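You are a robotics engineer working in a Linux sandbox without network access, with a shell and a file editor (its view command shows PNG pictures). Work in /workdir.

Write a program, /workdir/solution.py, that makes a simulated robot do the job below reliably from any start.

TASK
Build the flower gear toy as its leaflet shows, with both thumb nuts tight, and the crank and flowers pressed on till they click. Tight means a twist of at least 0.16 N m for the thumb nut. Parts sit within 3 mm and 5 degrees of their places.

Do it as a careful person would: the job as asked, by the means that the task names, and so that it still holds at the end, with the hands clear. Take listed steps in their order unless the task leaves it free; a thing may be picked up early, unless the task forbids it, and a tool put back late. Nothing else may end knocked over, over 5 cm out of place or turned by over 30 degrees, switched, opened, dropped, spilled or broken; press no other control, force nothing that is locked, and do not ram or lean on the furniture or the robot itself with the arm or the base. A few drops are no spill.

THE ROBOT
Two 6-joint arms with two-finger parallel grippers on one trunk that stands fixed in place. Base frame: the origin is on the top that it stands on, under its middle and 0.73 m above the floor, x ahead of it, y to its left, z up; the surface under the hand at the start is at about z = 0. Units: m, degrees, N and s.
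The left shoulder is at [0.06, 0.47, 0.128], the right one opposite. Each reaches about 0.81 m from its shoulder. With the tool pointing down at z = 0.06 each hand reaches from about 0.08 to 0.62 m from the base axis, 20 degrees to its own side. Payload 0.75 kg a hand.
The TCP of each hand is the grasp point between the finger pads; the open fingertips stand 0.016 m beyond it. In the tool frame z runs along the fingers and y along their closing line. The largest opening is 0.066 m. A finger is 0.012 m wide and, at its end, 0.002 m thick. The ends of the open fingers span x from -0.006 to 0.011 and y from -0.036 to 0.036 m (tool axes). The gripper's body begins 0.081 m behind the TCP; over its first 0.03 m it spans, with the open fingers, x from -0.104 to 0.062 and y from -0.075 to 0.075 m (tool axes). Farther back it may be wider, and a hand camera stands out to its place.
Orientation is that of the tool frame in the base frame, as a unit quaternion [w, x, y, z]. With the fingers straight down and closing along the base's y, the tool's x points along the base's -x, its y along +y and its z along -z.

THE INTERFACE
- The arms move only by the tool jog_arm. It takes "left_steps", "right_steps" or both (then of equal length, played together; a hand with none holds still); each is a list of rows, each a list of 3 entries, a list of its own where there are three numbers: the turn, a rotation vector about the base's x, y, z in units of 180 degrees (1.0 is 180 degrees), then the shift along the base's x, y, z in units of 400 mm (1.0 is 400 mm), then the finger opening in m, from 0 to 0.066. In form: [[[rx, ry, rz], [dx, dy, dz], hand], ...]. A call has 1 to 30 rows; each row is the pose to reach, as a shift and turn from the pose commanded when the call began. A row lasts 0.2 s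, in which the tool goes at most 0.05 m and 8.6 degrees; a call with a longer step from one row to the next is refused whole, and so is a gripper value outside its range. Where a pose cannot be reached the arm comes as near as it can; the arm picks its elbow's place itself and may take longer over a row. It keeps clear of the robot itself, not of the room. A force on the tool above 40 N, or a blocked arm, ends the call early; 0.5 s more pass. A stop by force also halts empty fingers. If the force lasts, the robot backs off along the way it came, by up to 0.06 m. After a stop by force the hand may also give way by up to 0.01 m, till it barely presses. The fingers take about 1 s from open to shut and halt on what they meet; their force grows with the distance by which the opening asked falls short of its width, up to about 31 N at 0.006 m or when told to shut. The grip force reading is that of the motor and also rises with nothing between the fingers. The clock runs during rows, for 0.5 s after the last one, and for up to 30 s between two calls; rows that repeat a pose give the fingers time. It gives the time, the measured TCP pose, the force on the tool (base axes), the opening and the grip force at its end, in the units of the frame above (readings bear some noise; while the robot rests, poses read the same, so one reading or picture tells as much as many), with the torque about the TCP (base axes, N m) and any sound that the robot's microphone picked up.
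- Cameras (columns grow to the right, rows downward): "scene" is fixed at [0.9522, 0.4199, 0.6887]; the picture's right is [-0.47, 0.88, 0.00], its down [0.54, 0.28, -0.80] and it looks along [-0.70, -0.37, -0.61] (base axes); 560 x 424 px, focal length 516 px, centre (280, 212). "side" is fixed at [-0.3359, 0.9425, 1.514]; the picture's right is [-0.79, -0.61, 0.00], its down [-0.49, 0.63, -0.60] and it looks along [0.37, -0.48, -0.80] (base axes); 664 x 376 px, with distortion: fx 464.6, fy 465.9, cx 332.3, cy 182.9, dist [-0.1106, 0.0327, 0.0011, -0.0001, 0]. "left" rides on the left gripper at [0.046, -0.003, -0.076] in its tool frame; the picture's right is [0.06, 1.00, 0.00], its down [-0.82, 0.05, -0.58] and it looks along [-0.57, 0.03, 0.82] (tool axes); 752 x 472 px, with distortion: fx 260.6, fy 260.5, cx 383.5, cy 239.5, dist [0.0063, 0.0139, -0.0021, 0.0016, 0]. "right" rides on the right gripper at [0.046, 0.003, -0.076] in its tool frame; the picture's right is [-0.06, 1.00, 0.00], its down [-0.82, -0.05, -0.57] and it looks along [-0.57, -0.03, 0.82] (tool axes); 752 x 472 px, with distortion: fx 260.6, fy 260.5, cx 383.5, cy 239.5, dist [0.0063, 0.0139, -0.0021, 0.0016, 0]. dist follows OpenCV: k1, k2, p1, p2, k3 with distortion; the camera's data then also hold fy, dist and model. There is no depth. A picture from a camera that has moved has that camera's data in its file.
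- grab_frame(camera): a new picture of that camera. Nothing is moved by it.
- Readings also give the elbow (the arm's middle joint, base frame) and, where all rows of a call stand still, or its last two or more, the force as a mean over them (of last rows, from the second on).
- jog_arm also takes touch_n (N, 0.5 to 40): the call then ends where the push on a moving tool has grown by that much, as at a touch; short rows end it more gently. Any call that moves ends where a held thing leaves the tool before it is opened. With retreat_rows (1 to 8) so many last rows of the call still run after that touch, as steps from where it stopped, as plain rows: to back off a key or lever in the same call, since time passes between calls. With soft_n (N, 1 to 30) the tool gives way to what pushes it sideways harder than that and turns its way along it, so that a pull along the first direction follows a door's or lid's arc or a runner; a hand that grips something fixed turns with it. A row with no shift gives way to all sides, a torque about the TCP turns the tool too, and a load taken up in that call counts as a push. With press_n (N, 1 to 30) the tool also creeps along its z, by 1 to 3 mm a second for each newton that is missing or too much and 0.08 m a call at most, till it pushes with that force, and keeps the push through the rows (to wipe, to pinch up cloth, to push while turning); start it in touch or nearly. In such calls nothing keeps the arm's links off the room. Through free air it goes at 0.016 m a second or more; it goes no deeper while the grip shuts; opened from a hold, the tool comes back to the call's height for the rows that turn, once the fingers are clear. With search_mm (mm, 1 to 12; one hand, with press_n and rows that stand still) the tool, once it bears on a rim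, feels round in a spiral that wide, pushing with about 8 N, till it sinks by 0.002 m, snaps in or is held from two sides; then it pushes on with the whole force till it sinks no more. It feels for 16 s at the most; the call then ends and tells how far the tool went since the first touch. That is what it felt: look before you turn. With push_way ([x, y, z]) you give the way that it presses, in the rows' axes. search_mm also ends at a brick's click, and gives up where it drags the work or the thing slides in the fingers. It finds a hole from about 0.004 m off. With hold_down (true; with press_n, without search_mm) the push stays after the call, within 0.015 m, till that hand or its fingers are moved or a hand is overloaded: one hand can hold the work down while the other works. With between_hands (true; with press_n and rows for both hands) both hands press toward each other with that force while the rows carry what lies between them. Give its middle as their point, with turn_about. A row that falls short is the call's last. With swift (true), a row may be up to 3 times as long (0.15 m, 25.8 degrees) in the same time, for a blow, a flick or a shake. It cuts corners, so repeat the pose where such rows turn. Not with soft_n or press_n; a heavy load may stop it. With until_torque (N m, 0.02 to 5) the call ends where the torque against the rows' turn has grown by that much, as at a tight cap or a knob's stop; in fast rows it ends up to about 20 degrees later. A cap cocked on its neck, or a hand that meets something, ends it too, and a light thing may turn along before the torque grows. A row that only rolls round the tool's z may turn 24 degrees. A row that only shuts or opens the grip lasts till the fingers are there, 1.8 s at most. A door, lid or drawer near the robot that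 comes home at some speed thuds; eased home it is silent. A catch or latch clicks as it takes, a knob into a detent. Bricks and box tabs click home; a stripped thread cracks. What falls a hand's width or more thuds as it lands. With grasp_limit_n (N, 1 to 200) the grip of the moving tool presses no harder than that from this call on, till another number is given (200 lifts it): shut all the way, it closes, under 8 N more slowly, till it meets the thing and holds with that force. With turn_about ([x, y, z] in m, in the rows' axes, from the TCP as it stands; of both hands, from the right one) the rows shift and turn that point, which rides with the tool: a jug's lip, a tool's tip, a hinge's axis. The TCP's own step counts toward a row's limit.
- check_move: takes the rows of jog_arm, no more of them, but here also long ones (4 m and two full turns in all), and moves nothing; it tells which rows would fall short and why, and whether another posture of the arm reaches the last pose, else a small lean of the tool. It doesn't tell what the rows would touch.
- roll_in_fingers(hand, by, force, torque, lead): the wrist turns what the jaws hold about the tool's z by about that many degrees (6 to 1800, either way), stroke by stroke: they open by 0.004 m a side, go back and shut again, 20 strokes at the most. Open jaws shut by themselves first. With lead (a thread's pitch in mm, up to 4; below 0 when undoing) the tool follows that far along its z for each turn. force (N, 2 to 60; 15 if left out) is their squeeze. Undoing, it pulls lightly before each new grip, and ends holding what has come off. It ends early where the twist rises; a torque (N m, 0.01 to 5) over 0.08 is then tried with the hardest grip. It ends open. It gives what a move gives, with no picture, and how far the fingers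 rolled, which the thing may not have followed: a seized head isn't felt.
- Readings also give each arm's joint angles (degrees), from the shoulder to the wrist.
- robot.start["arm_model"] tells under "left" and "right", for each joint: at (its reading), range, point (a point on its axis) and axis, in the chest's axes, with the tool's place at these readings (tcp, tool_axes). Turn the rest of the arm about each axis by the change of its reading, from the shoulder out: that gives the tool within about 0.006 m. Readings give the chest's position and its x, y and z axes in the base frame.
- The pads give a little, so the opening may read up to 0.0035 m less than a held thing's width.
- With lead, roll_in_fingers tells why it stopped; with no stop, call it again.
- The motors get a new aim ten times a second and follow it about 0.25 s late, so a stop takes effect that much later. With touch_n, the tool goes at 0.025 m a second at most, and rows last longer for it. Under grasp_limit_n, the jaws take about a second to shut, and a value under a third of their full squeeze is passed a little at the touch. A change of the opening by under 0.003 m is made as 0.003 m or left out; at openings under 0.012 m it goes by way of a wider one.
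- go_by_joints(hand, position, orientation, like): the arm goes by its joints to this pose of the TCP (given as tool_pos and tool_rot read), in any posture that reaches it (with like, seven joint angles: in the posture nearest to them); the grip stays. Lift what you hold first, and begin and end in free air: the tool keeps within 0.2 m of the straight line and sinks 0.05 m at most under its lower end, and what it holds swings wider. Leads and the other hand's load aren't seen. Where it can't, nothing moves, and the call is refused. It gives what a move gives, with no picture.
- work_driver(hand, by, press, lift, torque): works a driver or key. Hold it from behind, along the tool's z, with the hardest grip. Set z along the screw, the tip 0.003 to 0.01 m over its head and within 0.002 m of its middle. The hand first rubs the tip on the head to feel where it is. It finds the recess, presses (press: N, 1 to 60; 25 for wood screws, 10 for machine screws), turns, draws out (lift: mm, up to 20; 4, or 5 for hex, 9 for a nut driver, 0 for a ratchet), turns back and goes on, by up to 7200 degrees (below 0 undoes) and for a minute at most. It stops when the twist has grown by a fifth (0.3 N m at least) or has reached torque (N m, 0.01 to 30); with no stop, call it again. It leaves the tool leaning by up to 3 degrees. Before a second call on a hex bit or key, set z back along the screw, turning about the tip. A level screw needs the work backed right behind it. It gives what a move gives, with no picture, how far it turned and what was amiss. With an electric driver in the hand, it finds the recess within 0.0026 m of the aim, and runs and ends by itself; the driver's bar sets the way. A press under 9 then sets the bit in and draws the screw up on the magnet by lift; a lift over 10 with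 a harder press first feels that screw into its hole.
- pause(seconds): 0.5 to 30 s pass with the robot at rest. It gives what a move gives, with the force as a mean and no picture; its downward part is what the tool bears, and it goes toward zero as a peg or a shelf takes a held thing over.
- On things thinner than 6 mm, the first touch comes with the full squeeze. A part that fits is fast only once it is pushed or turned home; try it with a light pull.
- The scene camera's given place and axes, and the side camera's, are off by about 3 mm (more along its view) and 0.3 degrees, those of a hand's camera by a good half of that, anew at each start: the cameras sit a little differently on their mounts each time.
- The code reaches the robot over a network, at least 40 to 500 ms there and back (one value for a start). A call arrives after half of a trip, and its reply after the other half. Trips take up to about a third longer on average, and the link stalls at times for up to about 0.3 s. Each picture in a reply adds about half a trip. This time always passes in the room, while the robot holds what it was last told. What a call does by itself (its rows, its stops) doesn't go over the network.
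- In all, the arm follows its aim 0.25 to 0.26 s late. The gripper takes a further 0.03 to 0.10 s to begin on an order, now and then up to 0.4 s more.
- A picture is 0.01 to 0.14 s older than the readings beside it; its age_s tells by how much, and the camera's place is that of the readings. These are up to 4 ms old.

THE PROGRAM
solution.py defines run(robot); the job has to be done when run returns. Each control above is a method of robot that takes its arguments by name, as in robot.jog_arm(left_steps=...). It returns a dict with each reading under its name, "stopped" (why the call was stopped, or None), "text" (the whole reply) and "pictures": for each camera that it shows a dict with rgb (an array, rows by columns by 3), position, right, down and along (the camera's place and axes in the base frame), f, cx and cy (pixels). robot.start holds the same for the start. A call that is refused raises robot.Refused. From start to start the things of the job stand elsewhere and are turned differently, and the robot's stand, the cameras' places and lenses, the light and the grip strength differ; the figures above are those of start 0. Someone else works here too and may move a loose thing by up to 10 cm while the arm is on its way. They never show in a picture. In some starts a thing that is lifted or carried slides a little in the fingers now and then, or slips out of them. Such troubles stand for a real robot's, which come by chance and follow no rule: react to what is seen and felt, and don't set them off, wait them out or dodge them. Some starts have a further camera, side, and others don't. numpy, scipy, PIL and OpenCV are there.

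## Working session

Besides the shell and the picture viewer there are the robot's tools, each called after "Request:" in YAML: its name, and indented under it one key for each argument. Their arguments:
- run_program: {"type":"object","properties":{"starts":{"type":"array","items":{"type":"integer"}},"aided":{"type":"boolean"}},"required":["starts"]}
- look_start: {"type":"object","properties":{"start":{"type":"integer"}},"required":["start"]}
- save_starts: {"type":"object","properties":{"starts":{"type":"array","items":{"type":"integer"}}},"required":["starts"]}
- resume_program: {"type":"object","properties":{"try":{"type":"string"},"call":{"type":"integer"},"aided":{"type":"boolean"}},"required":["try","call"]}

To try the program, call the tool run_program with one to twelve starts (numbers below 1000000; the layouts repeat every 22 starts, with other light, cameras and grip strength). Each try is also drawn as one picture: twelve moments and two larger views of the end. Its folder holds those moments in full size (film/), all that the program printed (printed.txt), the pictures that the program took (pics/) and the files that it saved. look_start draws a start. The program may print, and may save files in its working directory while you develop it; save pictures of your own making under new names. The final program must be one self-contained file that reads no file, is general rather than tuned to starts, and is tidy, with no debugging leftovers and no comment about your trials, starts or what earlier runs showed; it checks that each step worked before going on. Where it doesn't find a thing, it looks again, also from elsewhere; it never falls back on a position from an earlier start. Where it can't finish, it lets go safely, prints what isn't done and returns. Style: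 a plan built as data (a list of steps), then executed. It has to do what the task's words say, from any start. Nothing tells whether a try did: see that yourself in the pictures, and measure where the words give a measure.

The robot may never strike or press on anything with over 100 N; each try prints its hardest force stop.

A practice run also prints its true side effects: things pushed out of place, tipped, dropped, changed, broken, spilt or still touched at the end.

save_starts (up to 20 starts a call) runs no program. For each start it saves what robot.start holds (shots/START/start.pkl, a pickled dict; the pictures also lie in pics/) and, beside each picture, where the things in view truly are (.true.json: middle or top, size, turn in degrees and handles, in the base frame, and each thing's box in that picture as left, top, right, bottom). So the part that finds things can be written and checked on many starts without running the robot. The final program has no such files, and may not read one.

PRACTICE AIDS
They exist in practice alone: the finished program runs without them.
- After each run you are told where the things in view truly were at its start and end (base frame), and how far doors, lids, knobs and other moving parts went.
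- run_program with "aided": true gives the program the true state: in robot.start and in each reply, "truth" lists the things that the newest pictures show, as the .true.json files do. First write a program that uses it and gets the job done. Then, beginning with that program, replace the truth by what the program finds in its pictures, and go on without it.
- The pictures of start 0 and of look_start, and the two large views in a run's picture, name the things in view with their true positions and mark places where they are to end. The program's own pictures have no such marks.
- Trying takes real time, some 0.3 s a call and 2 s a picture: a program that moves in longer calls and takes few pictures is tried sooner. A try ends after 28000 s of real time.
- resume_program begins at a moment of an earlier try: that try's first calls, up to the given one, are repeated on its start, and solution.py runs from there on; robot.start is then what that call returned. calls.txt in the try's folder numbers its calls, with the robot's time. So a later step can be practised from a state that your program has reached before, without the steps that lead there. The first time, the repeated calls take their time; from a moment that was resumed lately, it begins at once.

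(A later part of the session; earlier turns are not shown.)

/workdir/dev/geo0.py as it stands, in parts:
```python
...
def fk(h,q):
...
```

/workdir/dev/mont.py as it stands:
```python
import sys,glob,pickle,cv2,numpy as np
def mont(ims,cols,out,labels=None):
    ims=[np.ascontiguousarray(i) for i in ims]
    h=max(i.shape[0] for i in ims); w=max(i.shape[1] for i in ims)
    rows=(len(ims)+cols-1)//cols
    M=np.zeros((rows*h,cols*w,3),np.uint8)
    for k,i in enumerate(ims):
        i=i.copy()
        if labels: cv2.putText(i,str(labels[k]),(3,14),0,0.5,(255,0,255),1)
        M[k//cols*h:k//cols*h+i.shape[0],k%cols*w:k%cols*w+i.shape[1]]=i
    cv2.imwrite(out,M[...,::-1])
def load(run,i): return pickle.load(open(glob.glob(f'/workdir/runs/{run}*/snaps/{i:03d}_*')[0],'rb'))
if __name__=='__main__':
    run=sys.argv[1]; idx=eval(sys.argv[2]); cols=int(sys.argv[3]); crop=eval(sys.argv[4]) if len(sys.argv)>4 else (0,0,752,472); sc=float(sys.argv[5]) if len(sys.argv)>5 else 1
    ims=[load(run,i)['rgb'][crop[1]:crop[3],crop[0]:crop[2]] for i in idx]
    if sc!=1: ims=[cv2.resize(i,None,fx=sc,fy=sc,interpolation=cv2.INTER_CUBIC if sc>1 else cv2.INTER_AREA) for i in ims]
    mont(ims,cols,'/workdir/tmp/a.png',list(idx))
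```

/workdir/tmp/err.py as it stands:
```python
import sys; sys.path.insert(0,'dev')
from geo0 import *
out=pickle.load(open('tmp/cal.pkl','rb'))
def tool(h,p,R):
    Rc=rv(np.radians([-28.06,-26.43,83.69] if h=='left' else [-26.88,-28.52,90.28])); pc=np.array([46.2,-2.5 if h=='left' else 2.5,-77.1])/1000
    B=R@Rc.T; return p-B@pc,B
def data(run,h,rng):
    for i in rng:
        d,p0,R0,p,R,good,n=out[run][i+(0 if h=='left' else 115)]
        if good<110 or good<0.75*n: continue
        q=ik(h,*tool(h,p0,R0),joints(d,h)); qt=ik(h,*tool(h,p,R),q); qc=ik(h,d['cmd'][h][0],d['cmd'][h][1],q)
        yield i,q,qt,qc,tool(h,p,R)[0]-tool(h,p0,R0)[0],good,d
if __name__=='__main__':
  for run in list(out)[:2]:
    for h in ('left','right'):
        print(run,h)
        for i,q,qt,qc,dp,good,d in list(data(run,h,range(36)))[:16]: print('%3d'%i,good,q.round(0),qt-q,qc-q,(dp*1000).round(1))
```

View /workdir/tmp/b.png

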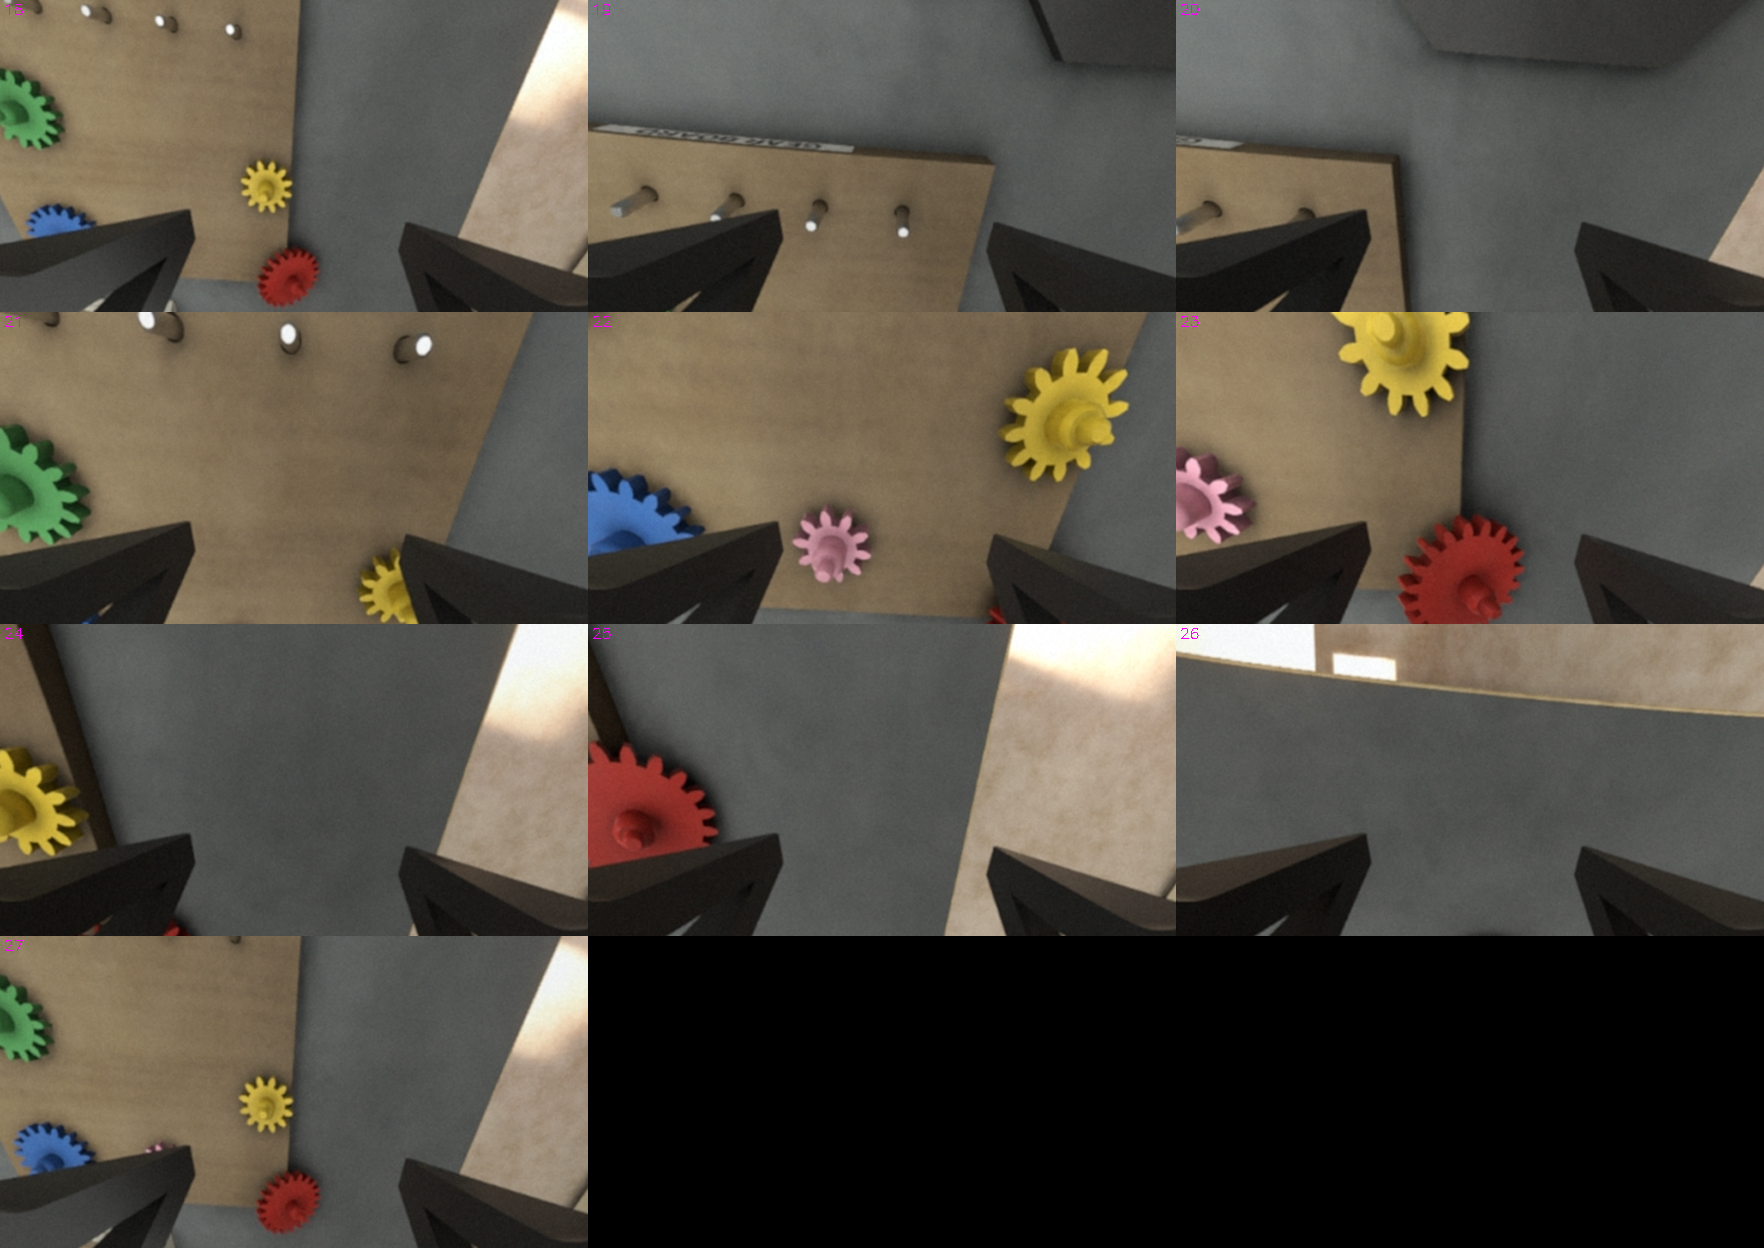

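View /workdir/tmp/a.png

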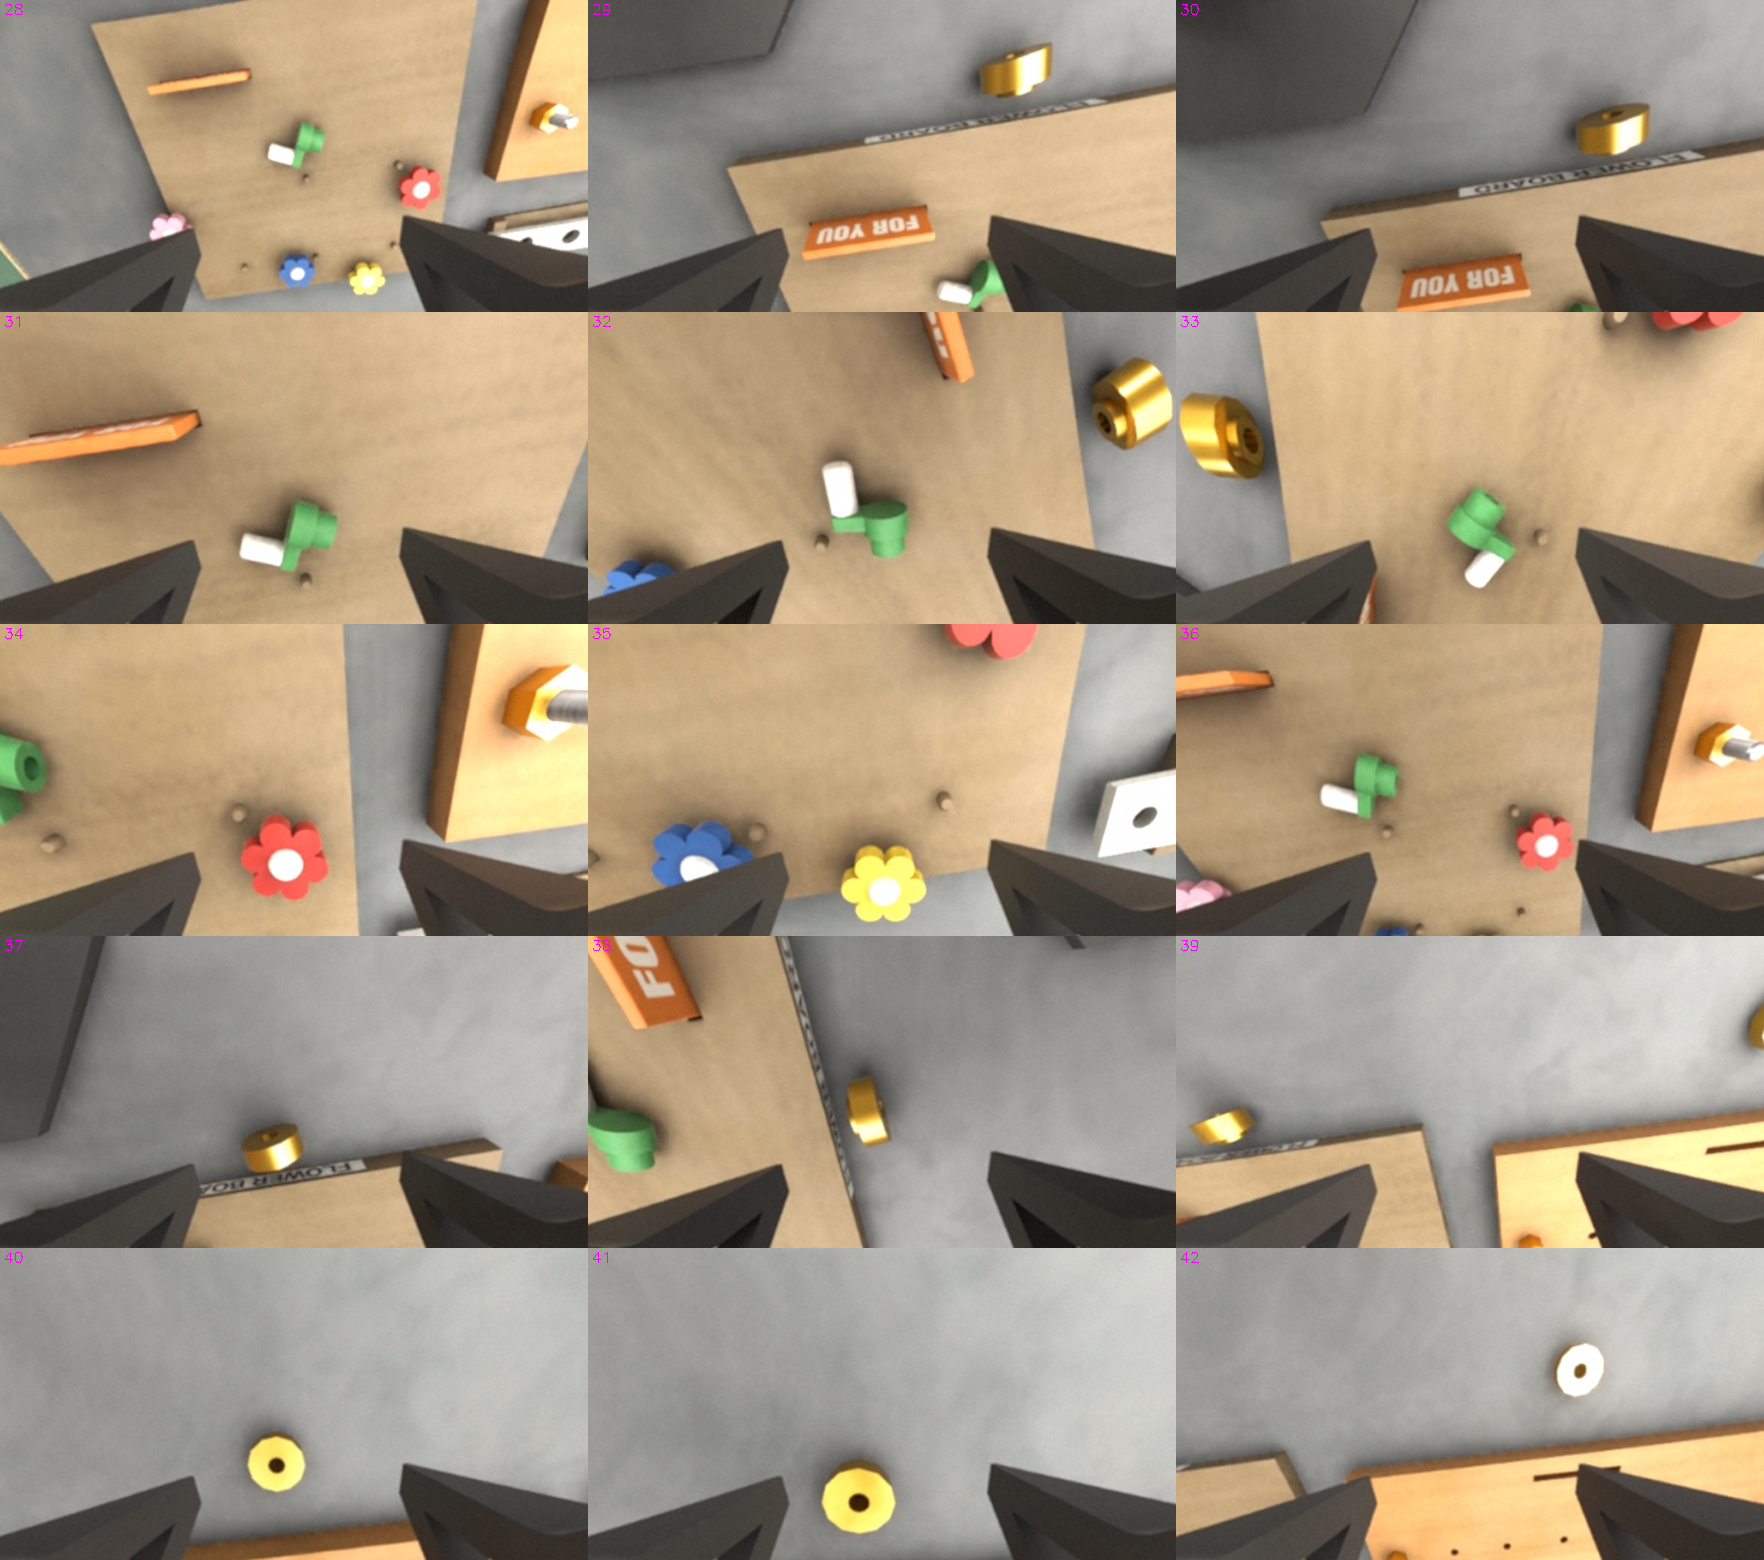

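```bash
cd /workdir; cat > tmp/m1.py <<'E'
import sys; sys.path.insert(0,'dev')
from mont import *
ims=[]
for s in range(26):
    d=pickle.load(open(f'shots/{s}/start.pkl','rb'))
    ims.append(cv2.resize(d['pictures']['right']['rgb'][0:260,:],None,fx=0.6,fy=0.6,interpolation=cv2.INTER_AREA))
mont(ims,4,'tmp/a.png',list(range(26)))
import pprint; 
for j in d['arm_model']['left']['joints'] if 'joints' in d['arm_model']['left'] else [d['arm_model']['left']]: print(j)
E
python3 tmp/m1.py
```

```text
{'at': [50.67, 9.5, 0.0, 75.71, 0.06, 95.7, 50.38], 'range': [[-175.0, 175.0], [-104.0, 70.0], [0.0, 0.0], [2.0, 178.0], [-175.0, 175.0], [-105.0, 126.0], [-175.0, 175.0]], 'point': [[0.06, 0.47, -0.048], [0.06, 0.47, 0.0], [0.06, 0.47, 0.0], [0.1286, 0.3863, 0.2861], [0.2549, 0.2321, 0.3028], [0.3181, 0.155, 0.3112], [0.3169, 0.1562, 0.2064]], 'axis': [[0.0, 0.0, -1.0], [0.7735, 0.6338, 0.0], [0.0, 0.0, 0.0], [0.7735, 0.6338, 0.0], [-0.6315, 0.7708, -0.0836], [0.7736, 0.6337, -0.001], [0.0108, -0.0116, 0.9999]], 'slides': [False, False, False, False, False, False, False], 'tcp': [0.316, 0.1573, 0.1114], 'tool_axes': [[-0.9999, 0.0044, 0.01], [0.0045, 0.9999, 0.0115], [-0.01, 0.0116, -0.9999]]}
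```

View /workdir/tmp/a.png

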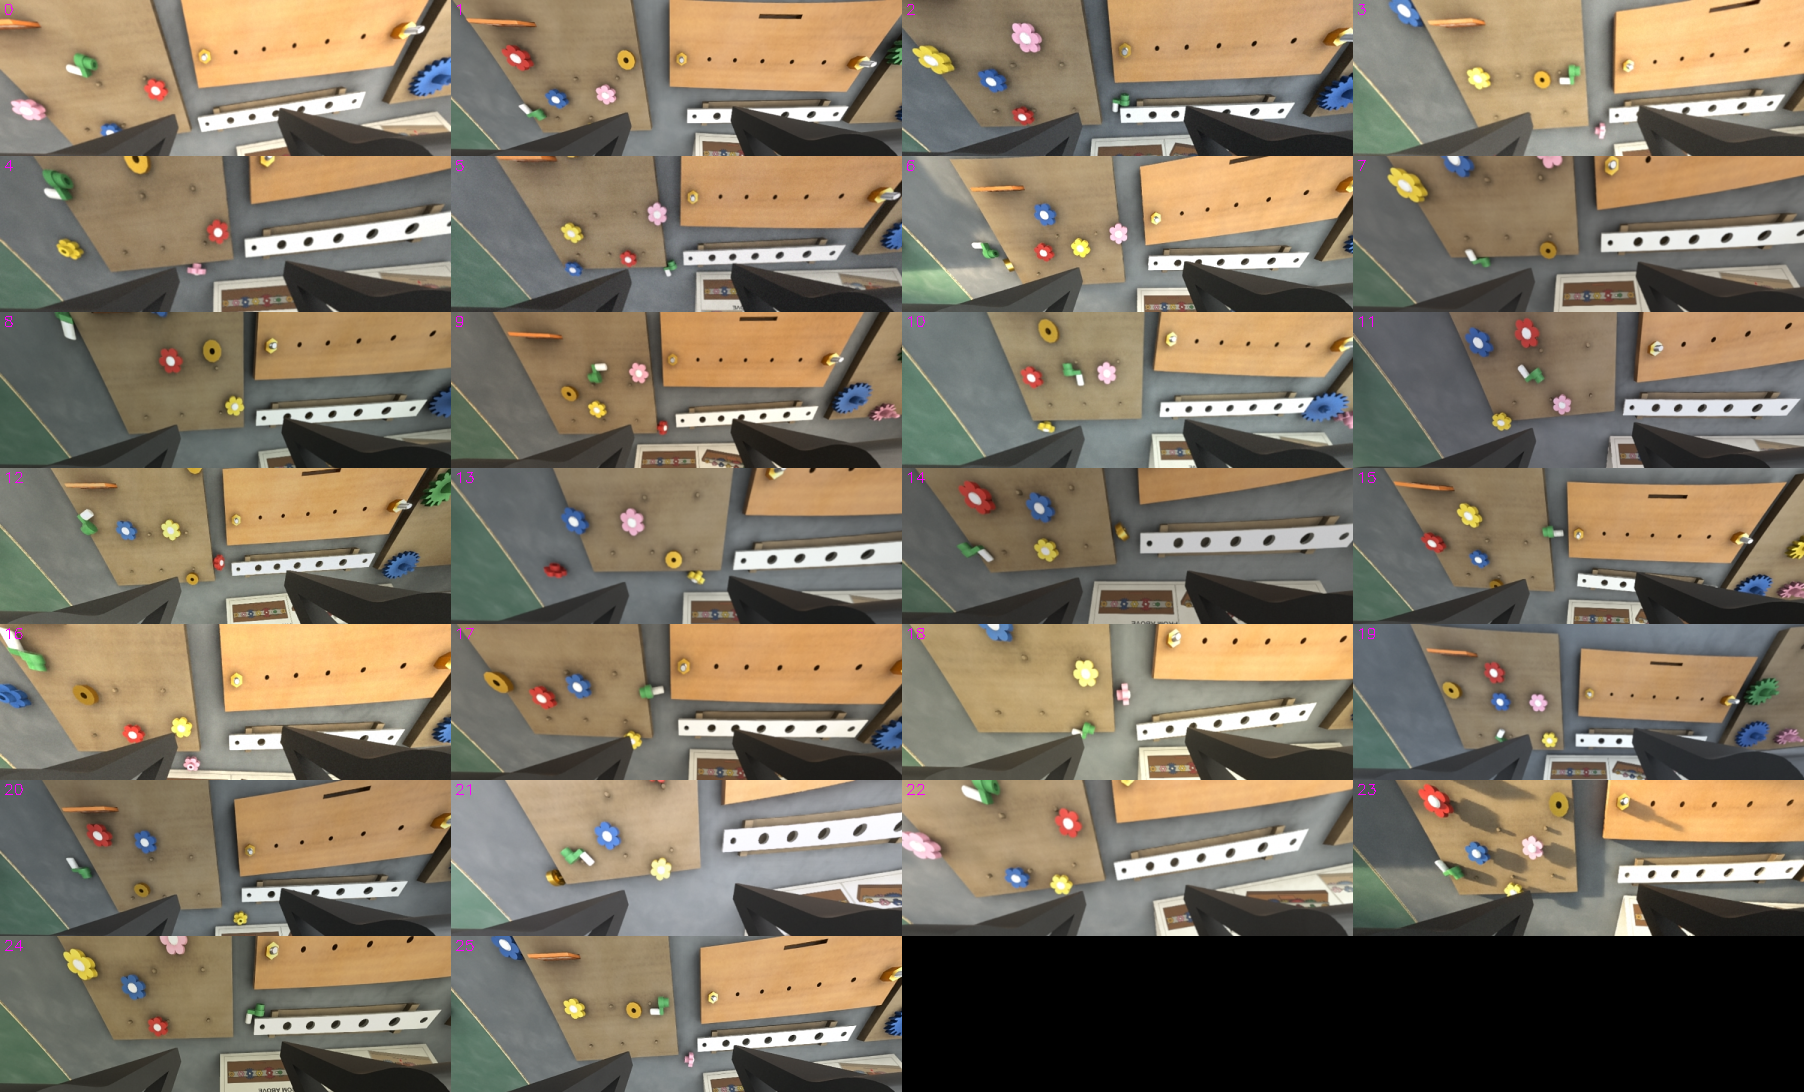

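```bash
cd /workdir; cat tmp/err2.py; cat tmp/id2.py | head -60; cat solution.py; python3 - <<'E'
import pickle
for s in range(0,26,3):
    d=pickle.load(open(f'shots/{s}/start.pkl','rb')); print(s,d['chest position'],d['chest axes'],d['left_tool_pos'],d['right_tool_pos'])
print(d.keys())
E
```

```text
import sys; sys.path.insert(0,'dev'); sys.path.insert(0,'tmp')
from err import *
for run in list(out):
    for h in ('left','right'):
        D=list(data(run,h,range(37)))
        def feats(q,qc):
            p,R,pts,ax=fk(h,q); J=np.vstack([np.cross(ax,p-pts).T,np.degrees(ax.T)*1e-3])*np.pi/180*1000
            Tl=np.zeros((6,6)); Tl[:3,:3]=R; Tl[3:,3:]=R
            W=np.zeros((6,4)); W[:3,:3]=np.eye(3); W[:3,3]=np.cross([0,0,1],p-[0.28,0,0])*17.45; W[5,3]=1
            # gravity moment arms
            m=[(pts[2]*.6+pts[1]*.4,0.8,1),(pts[2]*.5+pts[4]*.5,0.8,2),(pts[4]*.55+p*.45,1.0,5)]
            tau=np.array([sum(w*9.8*np.cross(c-pts[j],[0,0,-1])@ax[j] for c,w,l in m if l>=j) for j in range(6)])
            return J,Tl,W,tau
        for name in ('joint','joint+tool','joint+tool+grav','+cmd','+sin'):
            A=[];y=[]
            for i,q,qt,qc,dp,good,d in D:
                J,Tl,W,tau=feats(q,qc); a,Ra,_,_=fk(h,q); b,Rb,_,_=fk(h,qt)
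                y.append(np.r_[(b-a)*1000,np.degrees(Rot.from_matrix(Rb@Ra.T).as_rotvec())])
                F=[J,W*0.5]
                if name!='joint': F.append(Tl)
                if name not in('joint','joint+tool'): F.append((J*tau)[:,1:5])
                if name=='+cmd': F.append(J*(qc-q))
                if name=='+sin': F+= [J*np.sin(np.radians(q)),J*np.cos(np.radians(q))]
                A.append(np.hstack(F))
            A=np.array(A);y=np.array(y); w=np.array([1,1,1,4,4,4.])
            AA=(A*w[:,None]).reshape(-1,A.shape[2]); yy=(y*w).ravel()
            x=np.linalg.solve(AA.T@AA+0.01*np.eye(A.shape[2]),AA.T@yy)
            print(run,h,len(D),name,(y-A@x).std(0), x if name in('joint+tool+grav',) else x[20:] if name=='+cmd' else '')
import sys; sys.path.insert(0,'dev')
from geo0 import *
for run in sys.argv[1:]:
  L=pickle.load(open(f'runs/{run}/id.pkl','rb'))
  for tag in dict.fromkeys(l[0] for l in L):
    E=np.array([np.array(r['left_tool_pos'])-p for t,p,r in L if t==tag])*1000
    if len(tag)==2: print(run,tag,'mean',E.mean(0),'std',E.std(0)); last=E[-1]
    else: print('      ',' '.join('(%.1f %.1f %.1f)'%tuple(e-last) for e in E))
import sys; sys.path.insert(0,'/workdir/dev')
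from geo0 import *
def run(robot):
    b=Bot(robot); L=[]; rng=np.random.default_rng(0)
    b.move('right',[0.28,-0.36,0.2],down())
    h='left'; up=np.array([0,0,1e-3])
    def rec(tag,p):
        r=b.last; L.append((tag,np.array(p),{k:v for k,v in r.items() if k.startswith('left') or k=='t'}))
    for n,(p0,R) in enumerate((([0.30,-0.08,0.12],down(-65,28)),([0.30,0.08,0.12],down(-58,0)))):
        b.move(h,p0,R)
        for mode in ('plain','slow','joint','side'):
            for k in range(12):
                p=p0+np.r_[rng.uniform(-1.5,1.5,2),0]*1e-3
                if mode=='plain': poses=[(p+up*z,R,0.066) for z in (10,20,20,16,12,8,4,2,0,0)]
                if mode=='slow': poses=[(p+up*z,R,0.066) for z in (10,20,20,16,12,10,8,7,6,5,4,3,2,1,0,0,0)]
                if mode=='side': poses=[(p+up*z+np.array([1e-3,0,0])*max(0,z-6)*0.5,R,0.066) for z in (10,20,20,16,12,10,8,7,6,5,4,3,2,1,0,0,0)]
                if mode=='joint':
                    q=ik(h,p,R,[60,20,80,0,70,0]); dq=ik(h,p+up*10,R,q)-q; ex=np.sign(dq+1e-6)*np.array([0.7,1.8,1.2,1.5,1.5,1.5])
                    poses=[(p+up*10,R,0.066)]+[(*fk(h,q+ex*s)[:2],0.066) for s in (1,1,.8,.6,.4,.3,.2,.1,0,0,0)]
                b.rows(h,poses); rec((n,mode),p)
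            for k in range(8):
                p=p-up; b.rows(h,[(p,R,0.066)]*2); rec((n,mode,'desc'),p)
    pickle.dump(L,open('id.pkl','wb'))
0 [-0.0002, 0.0, 0.128] [[1.0, -0.0004, 0.0], [0.0004, 1.0, 0.0], [0.0, 0.0, 1.0]] [0.3348, 0.1087, 0.2171] [0.3202, -0.1486, 0.2182]
3 [-0.0, -0.0001, 0.1281] [[1.0, -0.0004, 0.0], [0.0004, 1.0, 0.0], [0.0, 0.0, 1.0]] [0.3291, 0.1262, 0.2178] [0.311, -0.1663, 0.245]
6 [0.0, -0.0001, 0.128] [[1.0, -0.0004, 0.0], [0.0004, 1.0, 0.0], [0.0, 0.0, 1.0]] [0.2714, 0.0964, 0.2773] [0.2955, -0.1928, 0.2565]
9 [0.0001, -0.0, 0.1281] [[1.0, -0.0004, 0.0], [0.0004, 1.0, 0.0], [0.0, 0.0, 1.0]] [0.34, 0.0913, 0.2493] [0.3122, -0.1653, 0.2844]
12 [0.0001, 0.0, 0.1279] [[1.0, -0.0004, 0.0], [0.0004, 1.0, 0.0], [0.0, 0.0, 1.0]] [0.3374, 0.1031, 0.2169] [0.3011, -0.1858, 0.2973]
15 [0.0, 0.0, 0.1281] [[1.0, 0.0, 0.0], [0.0, 1.0, 0.0], [0.0, 0.0, 1.0]] [0.3239, 0.1397, 0.2386] [0.2701, -0.1009, 0.2727]
18 [-0.0001, -0.0001, 0.1279] [[1.0, -0.0004, 0.0], [0.0004, 1.0, 0.0], [0.0, 0.0, 1.0]] [0.33, 0.1237, 0.2173] [0.3567, -0.2168, 0.2189]
21 [-0.0002, -0.0001, 0.1279] [[1.0, -0.0004, 0.0], [0.0004, 1.0, 0.0], [0.0, 0.0, 1.0]] [0.3395, 0.0933, 0.2172] [0.3865, -0.2573, 0.2185]
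24 [-0.0001, 0.0, 0.1281] [[1.0, 0.0, 0.0], [0.0, 1.0, 0.0], [0.0, 0.0, 1.0]] [0.3364, 0.1054, 0.2394] [0.3491, -0.2287, 0.2407]
dict_keys(['stopped', 'text', 't', 'left_tool_pos', 'left_tool_rot', 'left_force', 'left_moment', 'left_width', 'left_finger_force', 'left_joint angles', 'left_elbow', 'right_tool_pos', 'right_tool_rot', 'right_force', 'right_moment', 'right_width', 'right_finger_force', 'right_joint angles', 'right_elbow', 'chest position', 'chest axes', 'pictures', 'arm_model'])
```

```bash
mkdir -p /workdir/src && cd /workdir/src && cat > a_geom.py <<'E'
import cv2
import numpy as np
from scipy.spatial.transform import Rotation

DEG = np.pi / 180
X, Y, Z = np.eye(3)


# ---------------------------------------------------------------- geometry

def unit(v):
    return v / np.maximum(np.linalg.norm(v, axis=-1, keepdims=True), 1e-12)


def length(v):
    return float(np.linalg.norm(v))


def angle_between(a, b):
    return float(np.arccos(np.clip(unit(a) @ unit(b), -1, 1)))


def wrapped(angle, period=2 * np.pi):
    return (angle + period / 2) % period - period / 2


def heading(angle):
    return np.array([np.cos(angle), np.sin(angle), 0.0])


def turn(vector):
    return cv2.Rodrigues(np.asarray(vector, float))[0]


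def turn_vector(matrix):
    return Rotation.from_matrix(matrix).as_rotvec()


def turn_onto(a, b):
    """The smallest turn that takes direction a onto direction b."""
    axis = np.cross(a, b)
    if length(axis) < 1e-9:
        axis = np.cross(a, X if abs(a[0]) < 0.9 else Y)
    return turn(unit(axis) * angle_between(a, b))


def pose(place=(0, 0, 0), axes=np.eye(3)):
    result = np.eye(4)
    result[:3, :3], result[:3, 3] = axes, place
    return result


def flat_pose(x, y, yaw, z=0.0):
    return pose((x, y, z), turn(Z * yaw))


def inverse(frame):
    return pose(-frame[:3, 3] @ frame[:3, :3], frame[:3, :3].T)


def placed(frame, points):
    return np.asarray(points, float) @ frame[:3, :3].T + frame[:3, 3]


def shifted(frame, shift):
    return pose(frame[:3, 3] + shift, frame[:3, :3])


def nudged(frame, twist):
    """The frame after a shift and a turn about its own origin, both in outer axes."""
    return pose(frame[:3, 3] + twist[:3], turn(twist[3:]) @ frame[:3, :3])


def twist_between(start, end):
    return np.r_[end[:3, 3] - start[:3, 3], turn_vector(end[:3, :3] @ start[:3, :3].T)]


def cross_matrix(v):
    return np.array([[0, -v[2], v[1]], [v[2], 0, -v[0]], [-v[1], v[0], 0]])


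def yaw_of(frame):
    return float(np.arctan2(frame[1, 0], frame[0, 0]))


def circle(radius, centre=(0, 0), corners=32, start=0.0):
    angles = start + np.arange(corners) * 2 * np.pi / corners
    return np.c_[np.cos(angles), np.sin(angles)] * radius + centre


def oblong(long, wide, centre=(0, 0)):
    return np.array([[-1, -1], [1, -1], [1, 1], [-1, 1]]) * [long / 2, wide / 2] + centre


def lifted(outline, z):
    return np.c_[outline, np.full(len(outline), float(z))]


def along_outline(outline, step):
    """Evenly spaced points of a closed outline, their directions and their sides' numbers."""
    sides = np.roll(outline, -1, 0) - outline
    ends = np.cumsum(np.linalg.norm(sides, axis=1))
    count = max(int(ends[-1] / step), 10)
    at = (np.arange(count) + 0.5) * ends[-1] / count
    side = np.searchsorted(ends, at)
    ways = unit(sides)[side]
    return outline[side] + sides[side] - ways * (ends[side] - at)[:, None], ways, side


class Shape:
    """A solid of convex prisms (outline, bottom, top, white) along z, with rims of holes (outline, z, facing)."""

    def __init__(self, prisms, rims=(), step=1.0):
        self.prisms = [(p + (False,))[:4] for p in prisms]
        self.step = step
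        self.corners = [np.r_[lifted(o, z0), lifted(o, z1)] for o, z0, z1, _ in self.prisms]
        self.white = [p[3] for p in self.prisms]
        self.points = np.concatenate(self.corners)
        self.middle = (self.points.min(0) + self.points.max(0)) / 2
        self.radius = np.linalg.norm(self.points - self.middle, axis=1).max()
        planes, self.first, points, ways, faces = [], [], [], [], []
        for outline, z0, z1, _ in self.prisms:
            first, sides = len(planes), len(outline)
            self.first.append(first)
            outward = np.cross(lifted(unit(np.roll(outline, -1, 0) - outline), 0), Z)
            planes += list(np.c_[outward, (outward[:, :2] * outline).sum(1)]) + [[0, 0, -1, -z0], [0, 0, 1, z1]]
            at, way, side = along_outline(outline, step)
            for z, cap, sense in ((z0, sides, -1), (z1, sides + 1, 1)):
                points.append(lifted(at, z))
                ways.append(lifted(way, 0) * sense)
                faces.append(np.c_[np.full(len(side), cap), side] + first)
            for z in np.arange(z0 + min(step, z1 - z0) / 2, z1, step):
                points.append(lifted(outline, z))
                ways.append(np.tile(Z, (sides, 1)))
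                faces.append(np.c_[np.roll(np.arange(sides), 1), np.arange(sides)] + first)
        self.planes = np.array(planes, float)
        points, ways, faces = map(np.concatenate, (points, ways, faces))
        bare = self.depths(points + 0.02 * self.planes[faces, :3].sum(1)) < 0
        self.edge_points, self.edge_ways, self.edge_faces = points[bare], ways[bare], faces[bare]
        self.rims = [(lifted(at, z), lifted(way, 0) * -facing, facing)
                     for outline, z, facing in rims for at, way, _ in [along_outline(outline, step)]]

    def depths(self, points):
        """How deep each point lies in the solid; below zero outside it."""
        heights = points @ self.planes[:, :3].T - self.planes[:, 3]
        return -np.maximum.reduceat(heights, self.first, axis=1).min(1)

    def first_hit(self, eye, points):
        """Where the rays from the eye enter the solid: 1 at the point, infinity for a miss."""
        slope = (points - eye) @ self.planes[:, :3].T
        slope[np.abs(slope) < 1e-9] = 1e-9
        at = (self.planes[:, 3] - self.planes[:, :3] @ eye) / slope
        enter = np.maximum.reduceat(np.where(slope < 0, at, -np.inf), self.first, axis=1)
        leave = np.minimum.reduceat(np.where(slope > 0, at, np.inf), self.first, axis=1)
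        return np.where((enter < leave) & (leave > 0), enter, np.inf).min(1)

    def edges(self, eye):
        """The edge points seen from the eye, their directions, and which of them bound the silhouette."""
        facing = (self.planes[:, :3] @ eye > self.planes[:, 3])[self.edge_faces]
        upright = self.edge_ways[:, 2] != 0
        keep = np.where(upright, facing[:, 0] != facing[:, 1], facing.any(1))
        points = [self.edge_points[keep]]
        ways = [(self.edge_ways * np.where(facing[:, 0], 1, -1)[:, None])[keep]]
        for at, way, side in self.rims:
            if (eye[2] - at[0, 2]) * side > 0:
                points.append(at)
                ways.append(way)
        points, ways = np.concatenate(points), np.concatenate(ways)
        distance = np.linalg.norm(points - eye, axis=1)
        hit = self.first_hit(eye, points + 0.05 * unit(np.cross(points - eye, ways)))
        seen = hit > 1 - 0.6 / distance
        return points[seen], ways[seen], np.isinf(hit[seen])
E
cat > b_kin.py <<'E'
from a_geom import *


# ---------------------------------------------------------------- the arms' build

SIDE = {"left": 1, "right": -1}
SHOULDER = np.array([60.0, 470.0, 128.0])
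UPPER_ARM, FOREARM, HAND = np.array([60.0, 0.0, 300.0]), 300.0, 199.7
JOINT_RANGE = np.array([[-170, -98, 12, -165, 14, -168], [170, 67, 165, 165, 121, 168]]) * DEG


def shoulder_of(hand):
    return SHOULDER * [1, SIDE[hand], 1]


def forward(hand, joints):
    """The tool's pose at these joint angles, with a point on each joint's axis and the axes."""
    roll = -SIDE[hand] * Z
    place, axes, points, lines = shoulder_of(hand), np.eye(3), [], []
    links = ((roll, 0 * Z), (Y, UPPER_ARM), (Y, FOREARM * Z), (roll, 0 * Z), (Y, 0 * Z), (roll, HAND * Z))
    for angle, (line, link) in zip(joints, links):
        points.append(place)
        lines.append(axes @ line)
        axes = axes @ turn(line * angle)
        place = place + axes @ link
    return pose(place, axes), np.array(points), np.array(lines)


def jacobian(place, points, lines):
    return np.r_[np.cross(lines, place - points).T, lines.T]


def backward(hand, tool, roll_near=0.0):
    """The joint angles for a pose of the tool (elbow up, wrist unflipped), or None out of reach."""
    wrist = tool[:3, 3] - HAND * tool[:3, 2] - shoulder_of(hand)
    upper, span = length(UPPER_ARM), length(wrist)
    if not 150 < span < upper + FOREARM - 1:
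        return None
    kink = np.arctan2(UPPER_ARM[0], UPPER_ARM[2])
    bend = np.arccos((span ** 2 - upper ** 2 - FOREARM ** 2) / (2 * upper * FOREARM))
    lean = np.arctan2(length(wrist[:2]), wrist[2]) - np.arctan2(FOREARM * np.sin(bend), upper + FOREARM * np.cos(bend))
    waist = np.arctan2(wrist[1], wrist[0])
    rest = (turn(Z * waist) @ turn(Y * (lean + bend))).T @ tool[:3, :3]
    sense = -SIDE[hand]
    roll = roll_near + wrapped(sense * np.arctan2(rest[2, 1], -rest[2, 0]) - roll_near)
    return np.array([sense * waist, lean - kink, bend + kink, sense * np.arctan2(rest[1, 2], rest[0, 2]),
                     np.arccos(np.clip(rest[2, 2], -1, 1)), roll])


def in_range(joints):
    return joints is not None and bool(((joints > JOINT_RANGE[0]) & (joints < JOINT_RANGE[1])).all())


def gravity_load(tool, points, lines):
    """The torque of the arm's weight on each joint, in N m."""
    masses = ((0.6 * points[2] + 0.4 * points[1], 0.8, 1), (0.5 * (points[2] + points[4]), 0.8, 2),
              (0.55 * points[4] + 0.45 * tool[:3, 3], 1.0, 5))
    return sum(0.0098 * mass * (np.cross(centre - points, -Z) * lines).sum(1) * (np.arange(6) <= last)
               for centre, mass, last in masses)


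def hanging(yaw, pitch=0.0):
    """Tool axes with the fingers down and the camera looking along yaw; pitch leans the fingers that way."""
    return turn(Z * yaw) @ turn(-Y * pitch) @ np.diag([-1.0, 1.0, -1.0])
E
cd /workdir; cat > tmp/t1.py <<'E'
import sys; sys.path[:0]=['src','dev']
from b_kin import *
import geo0
rng=np.random.default_rng(0)
for h in SIDE:
  for k in range(3):
    q=np.array([40,10,80,0,80,0])+rng.uniform(-40,40,6)
    T,_,_=forward(h,q*DEG); p,R,_,_=geo0.fk(h,q)
    print(np.abs(T[:3,3]-p*1000).max(),np.abs(T[:3,:3]-R).max(),np.abs(backward(h,T)-q*DEG).max())
s=Shape([(circle(10),0,5),(circle(4),5,20)])
p,w,o=s.edges(np.array([30,0,100.])); print(len(p),o.sum())
E
python3 tmp/t1.py; python3 tmp/err2.py 2>&1 | grep -E "grav|\+sin" | head -20
```

```text
1.1368683772161603e-13 1.1102230246251565e-16 4.440892098500626e-16
7.105427357601002e-14 2.220446049250313e-16 3.3306690738754696e-16
5.684341886080802e-14 3.3306690738754696e-16 2.498001805406602e-16
1.1368683772161603e-13 3.3306690738754696e-16 6.661338147750939e-16
8.526512829121202e-14 2.220446049250313e-16 3.885780586188048e-16
2.2737367544323206e-13 2.220446049250313e-16 9.992007221626409e-16
147 75
006_start1 left 36 joint+tool+grav [0.27 0.26 0.39 0.05 0.07 0.07] [ -0.25  -0.18  -1.12   1.44  -0.45   0.3   -1.91   3.82 -10.58   1.12   2.79  -0.11  -1.16  -0.09  -0.    -0.3   -0.     0.26   0.15  -0.2 ]
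006_start1 left 36 +sin [0.27 0.25 0.38 0.05 0.07 0.07] 
006_start1 right 36 joint+tool+grav [0.26 0.23 0.22 0.05 0.08 0.05] [-0.2   0.33 -0.49  0.56 -0.12 -1.02 -1.25 -2.93 -8.91  0.9   0.89  0.84 -0.9   0.03  0.06 -1.02 -0.01  0.05 -0.2   0.1 ]
006_start1 right 36 +sin [0.25 0.23 0.19 0.05 0.07 0.04] 
006_start2 left 36 joint+tool+grav [0.19 0.17 0.21 0.05 0.07 0.06] [-1.01 -0.19 -0.18  2.49  0.04 -0.45 -0.42  1.05 -9.34 -0.07  1.23  0.16 -2.17 -0.03 -0.1   0.45 -0.    0.11 -0.   -0.05]
006_start2 left 36 +sin [0.19 0.15 0.2  0.05 0.07 0.05] 
006_start2 right 36 joint+tool+grav [0.35 0.28 0.49 0.05 0.08 0.08] [ 1.4   0.53 -1.66 -1.83 -2.38 -0.71 -2.26 -4.1  -7.89 -2.16 -0.14  0.09  0.65 -0.2   0.06 -0.71  0.    0.38 -0.21 -0.28]
006_start2 right 36 +sin [0.33 0.27 0.45 0.05 0.08 0.07] 
006_start5 left 37 joint+tool+grav [0.3  0.26 0.42 0.05 0.08 0.04] [ 0.47  0.1   0.7  -0.55 -1.1  -1.51 -1.03  1.98 -9.11  0.71 -0.18 -0.07 -2.12  0.09  0.02  1.51 -0.   -0.11 -0.16 -0.05]
006_start5 left 37 +sin [0.28 0.26 0.41 0.04 0.08 0.04] 
006_start5 right 36 joint+tool+grav [0.34 0.27 0.38 0.07 0.11 0.05] [ 2.46  0.96 -1.83 -5.15 -1.38  0.31 -0.55 -0.38 -9.24 -1.82  1.24  0.74 -1.21 -0.02  0.07  0.31 -0.01  0.27 -0.   -0.14]
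006_start5 right 36 +sin [0.33 0.22 0.32 0.08 0.1  0.05] 
```

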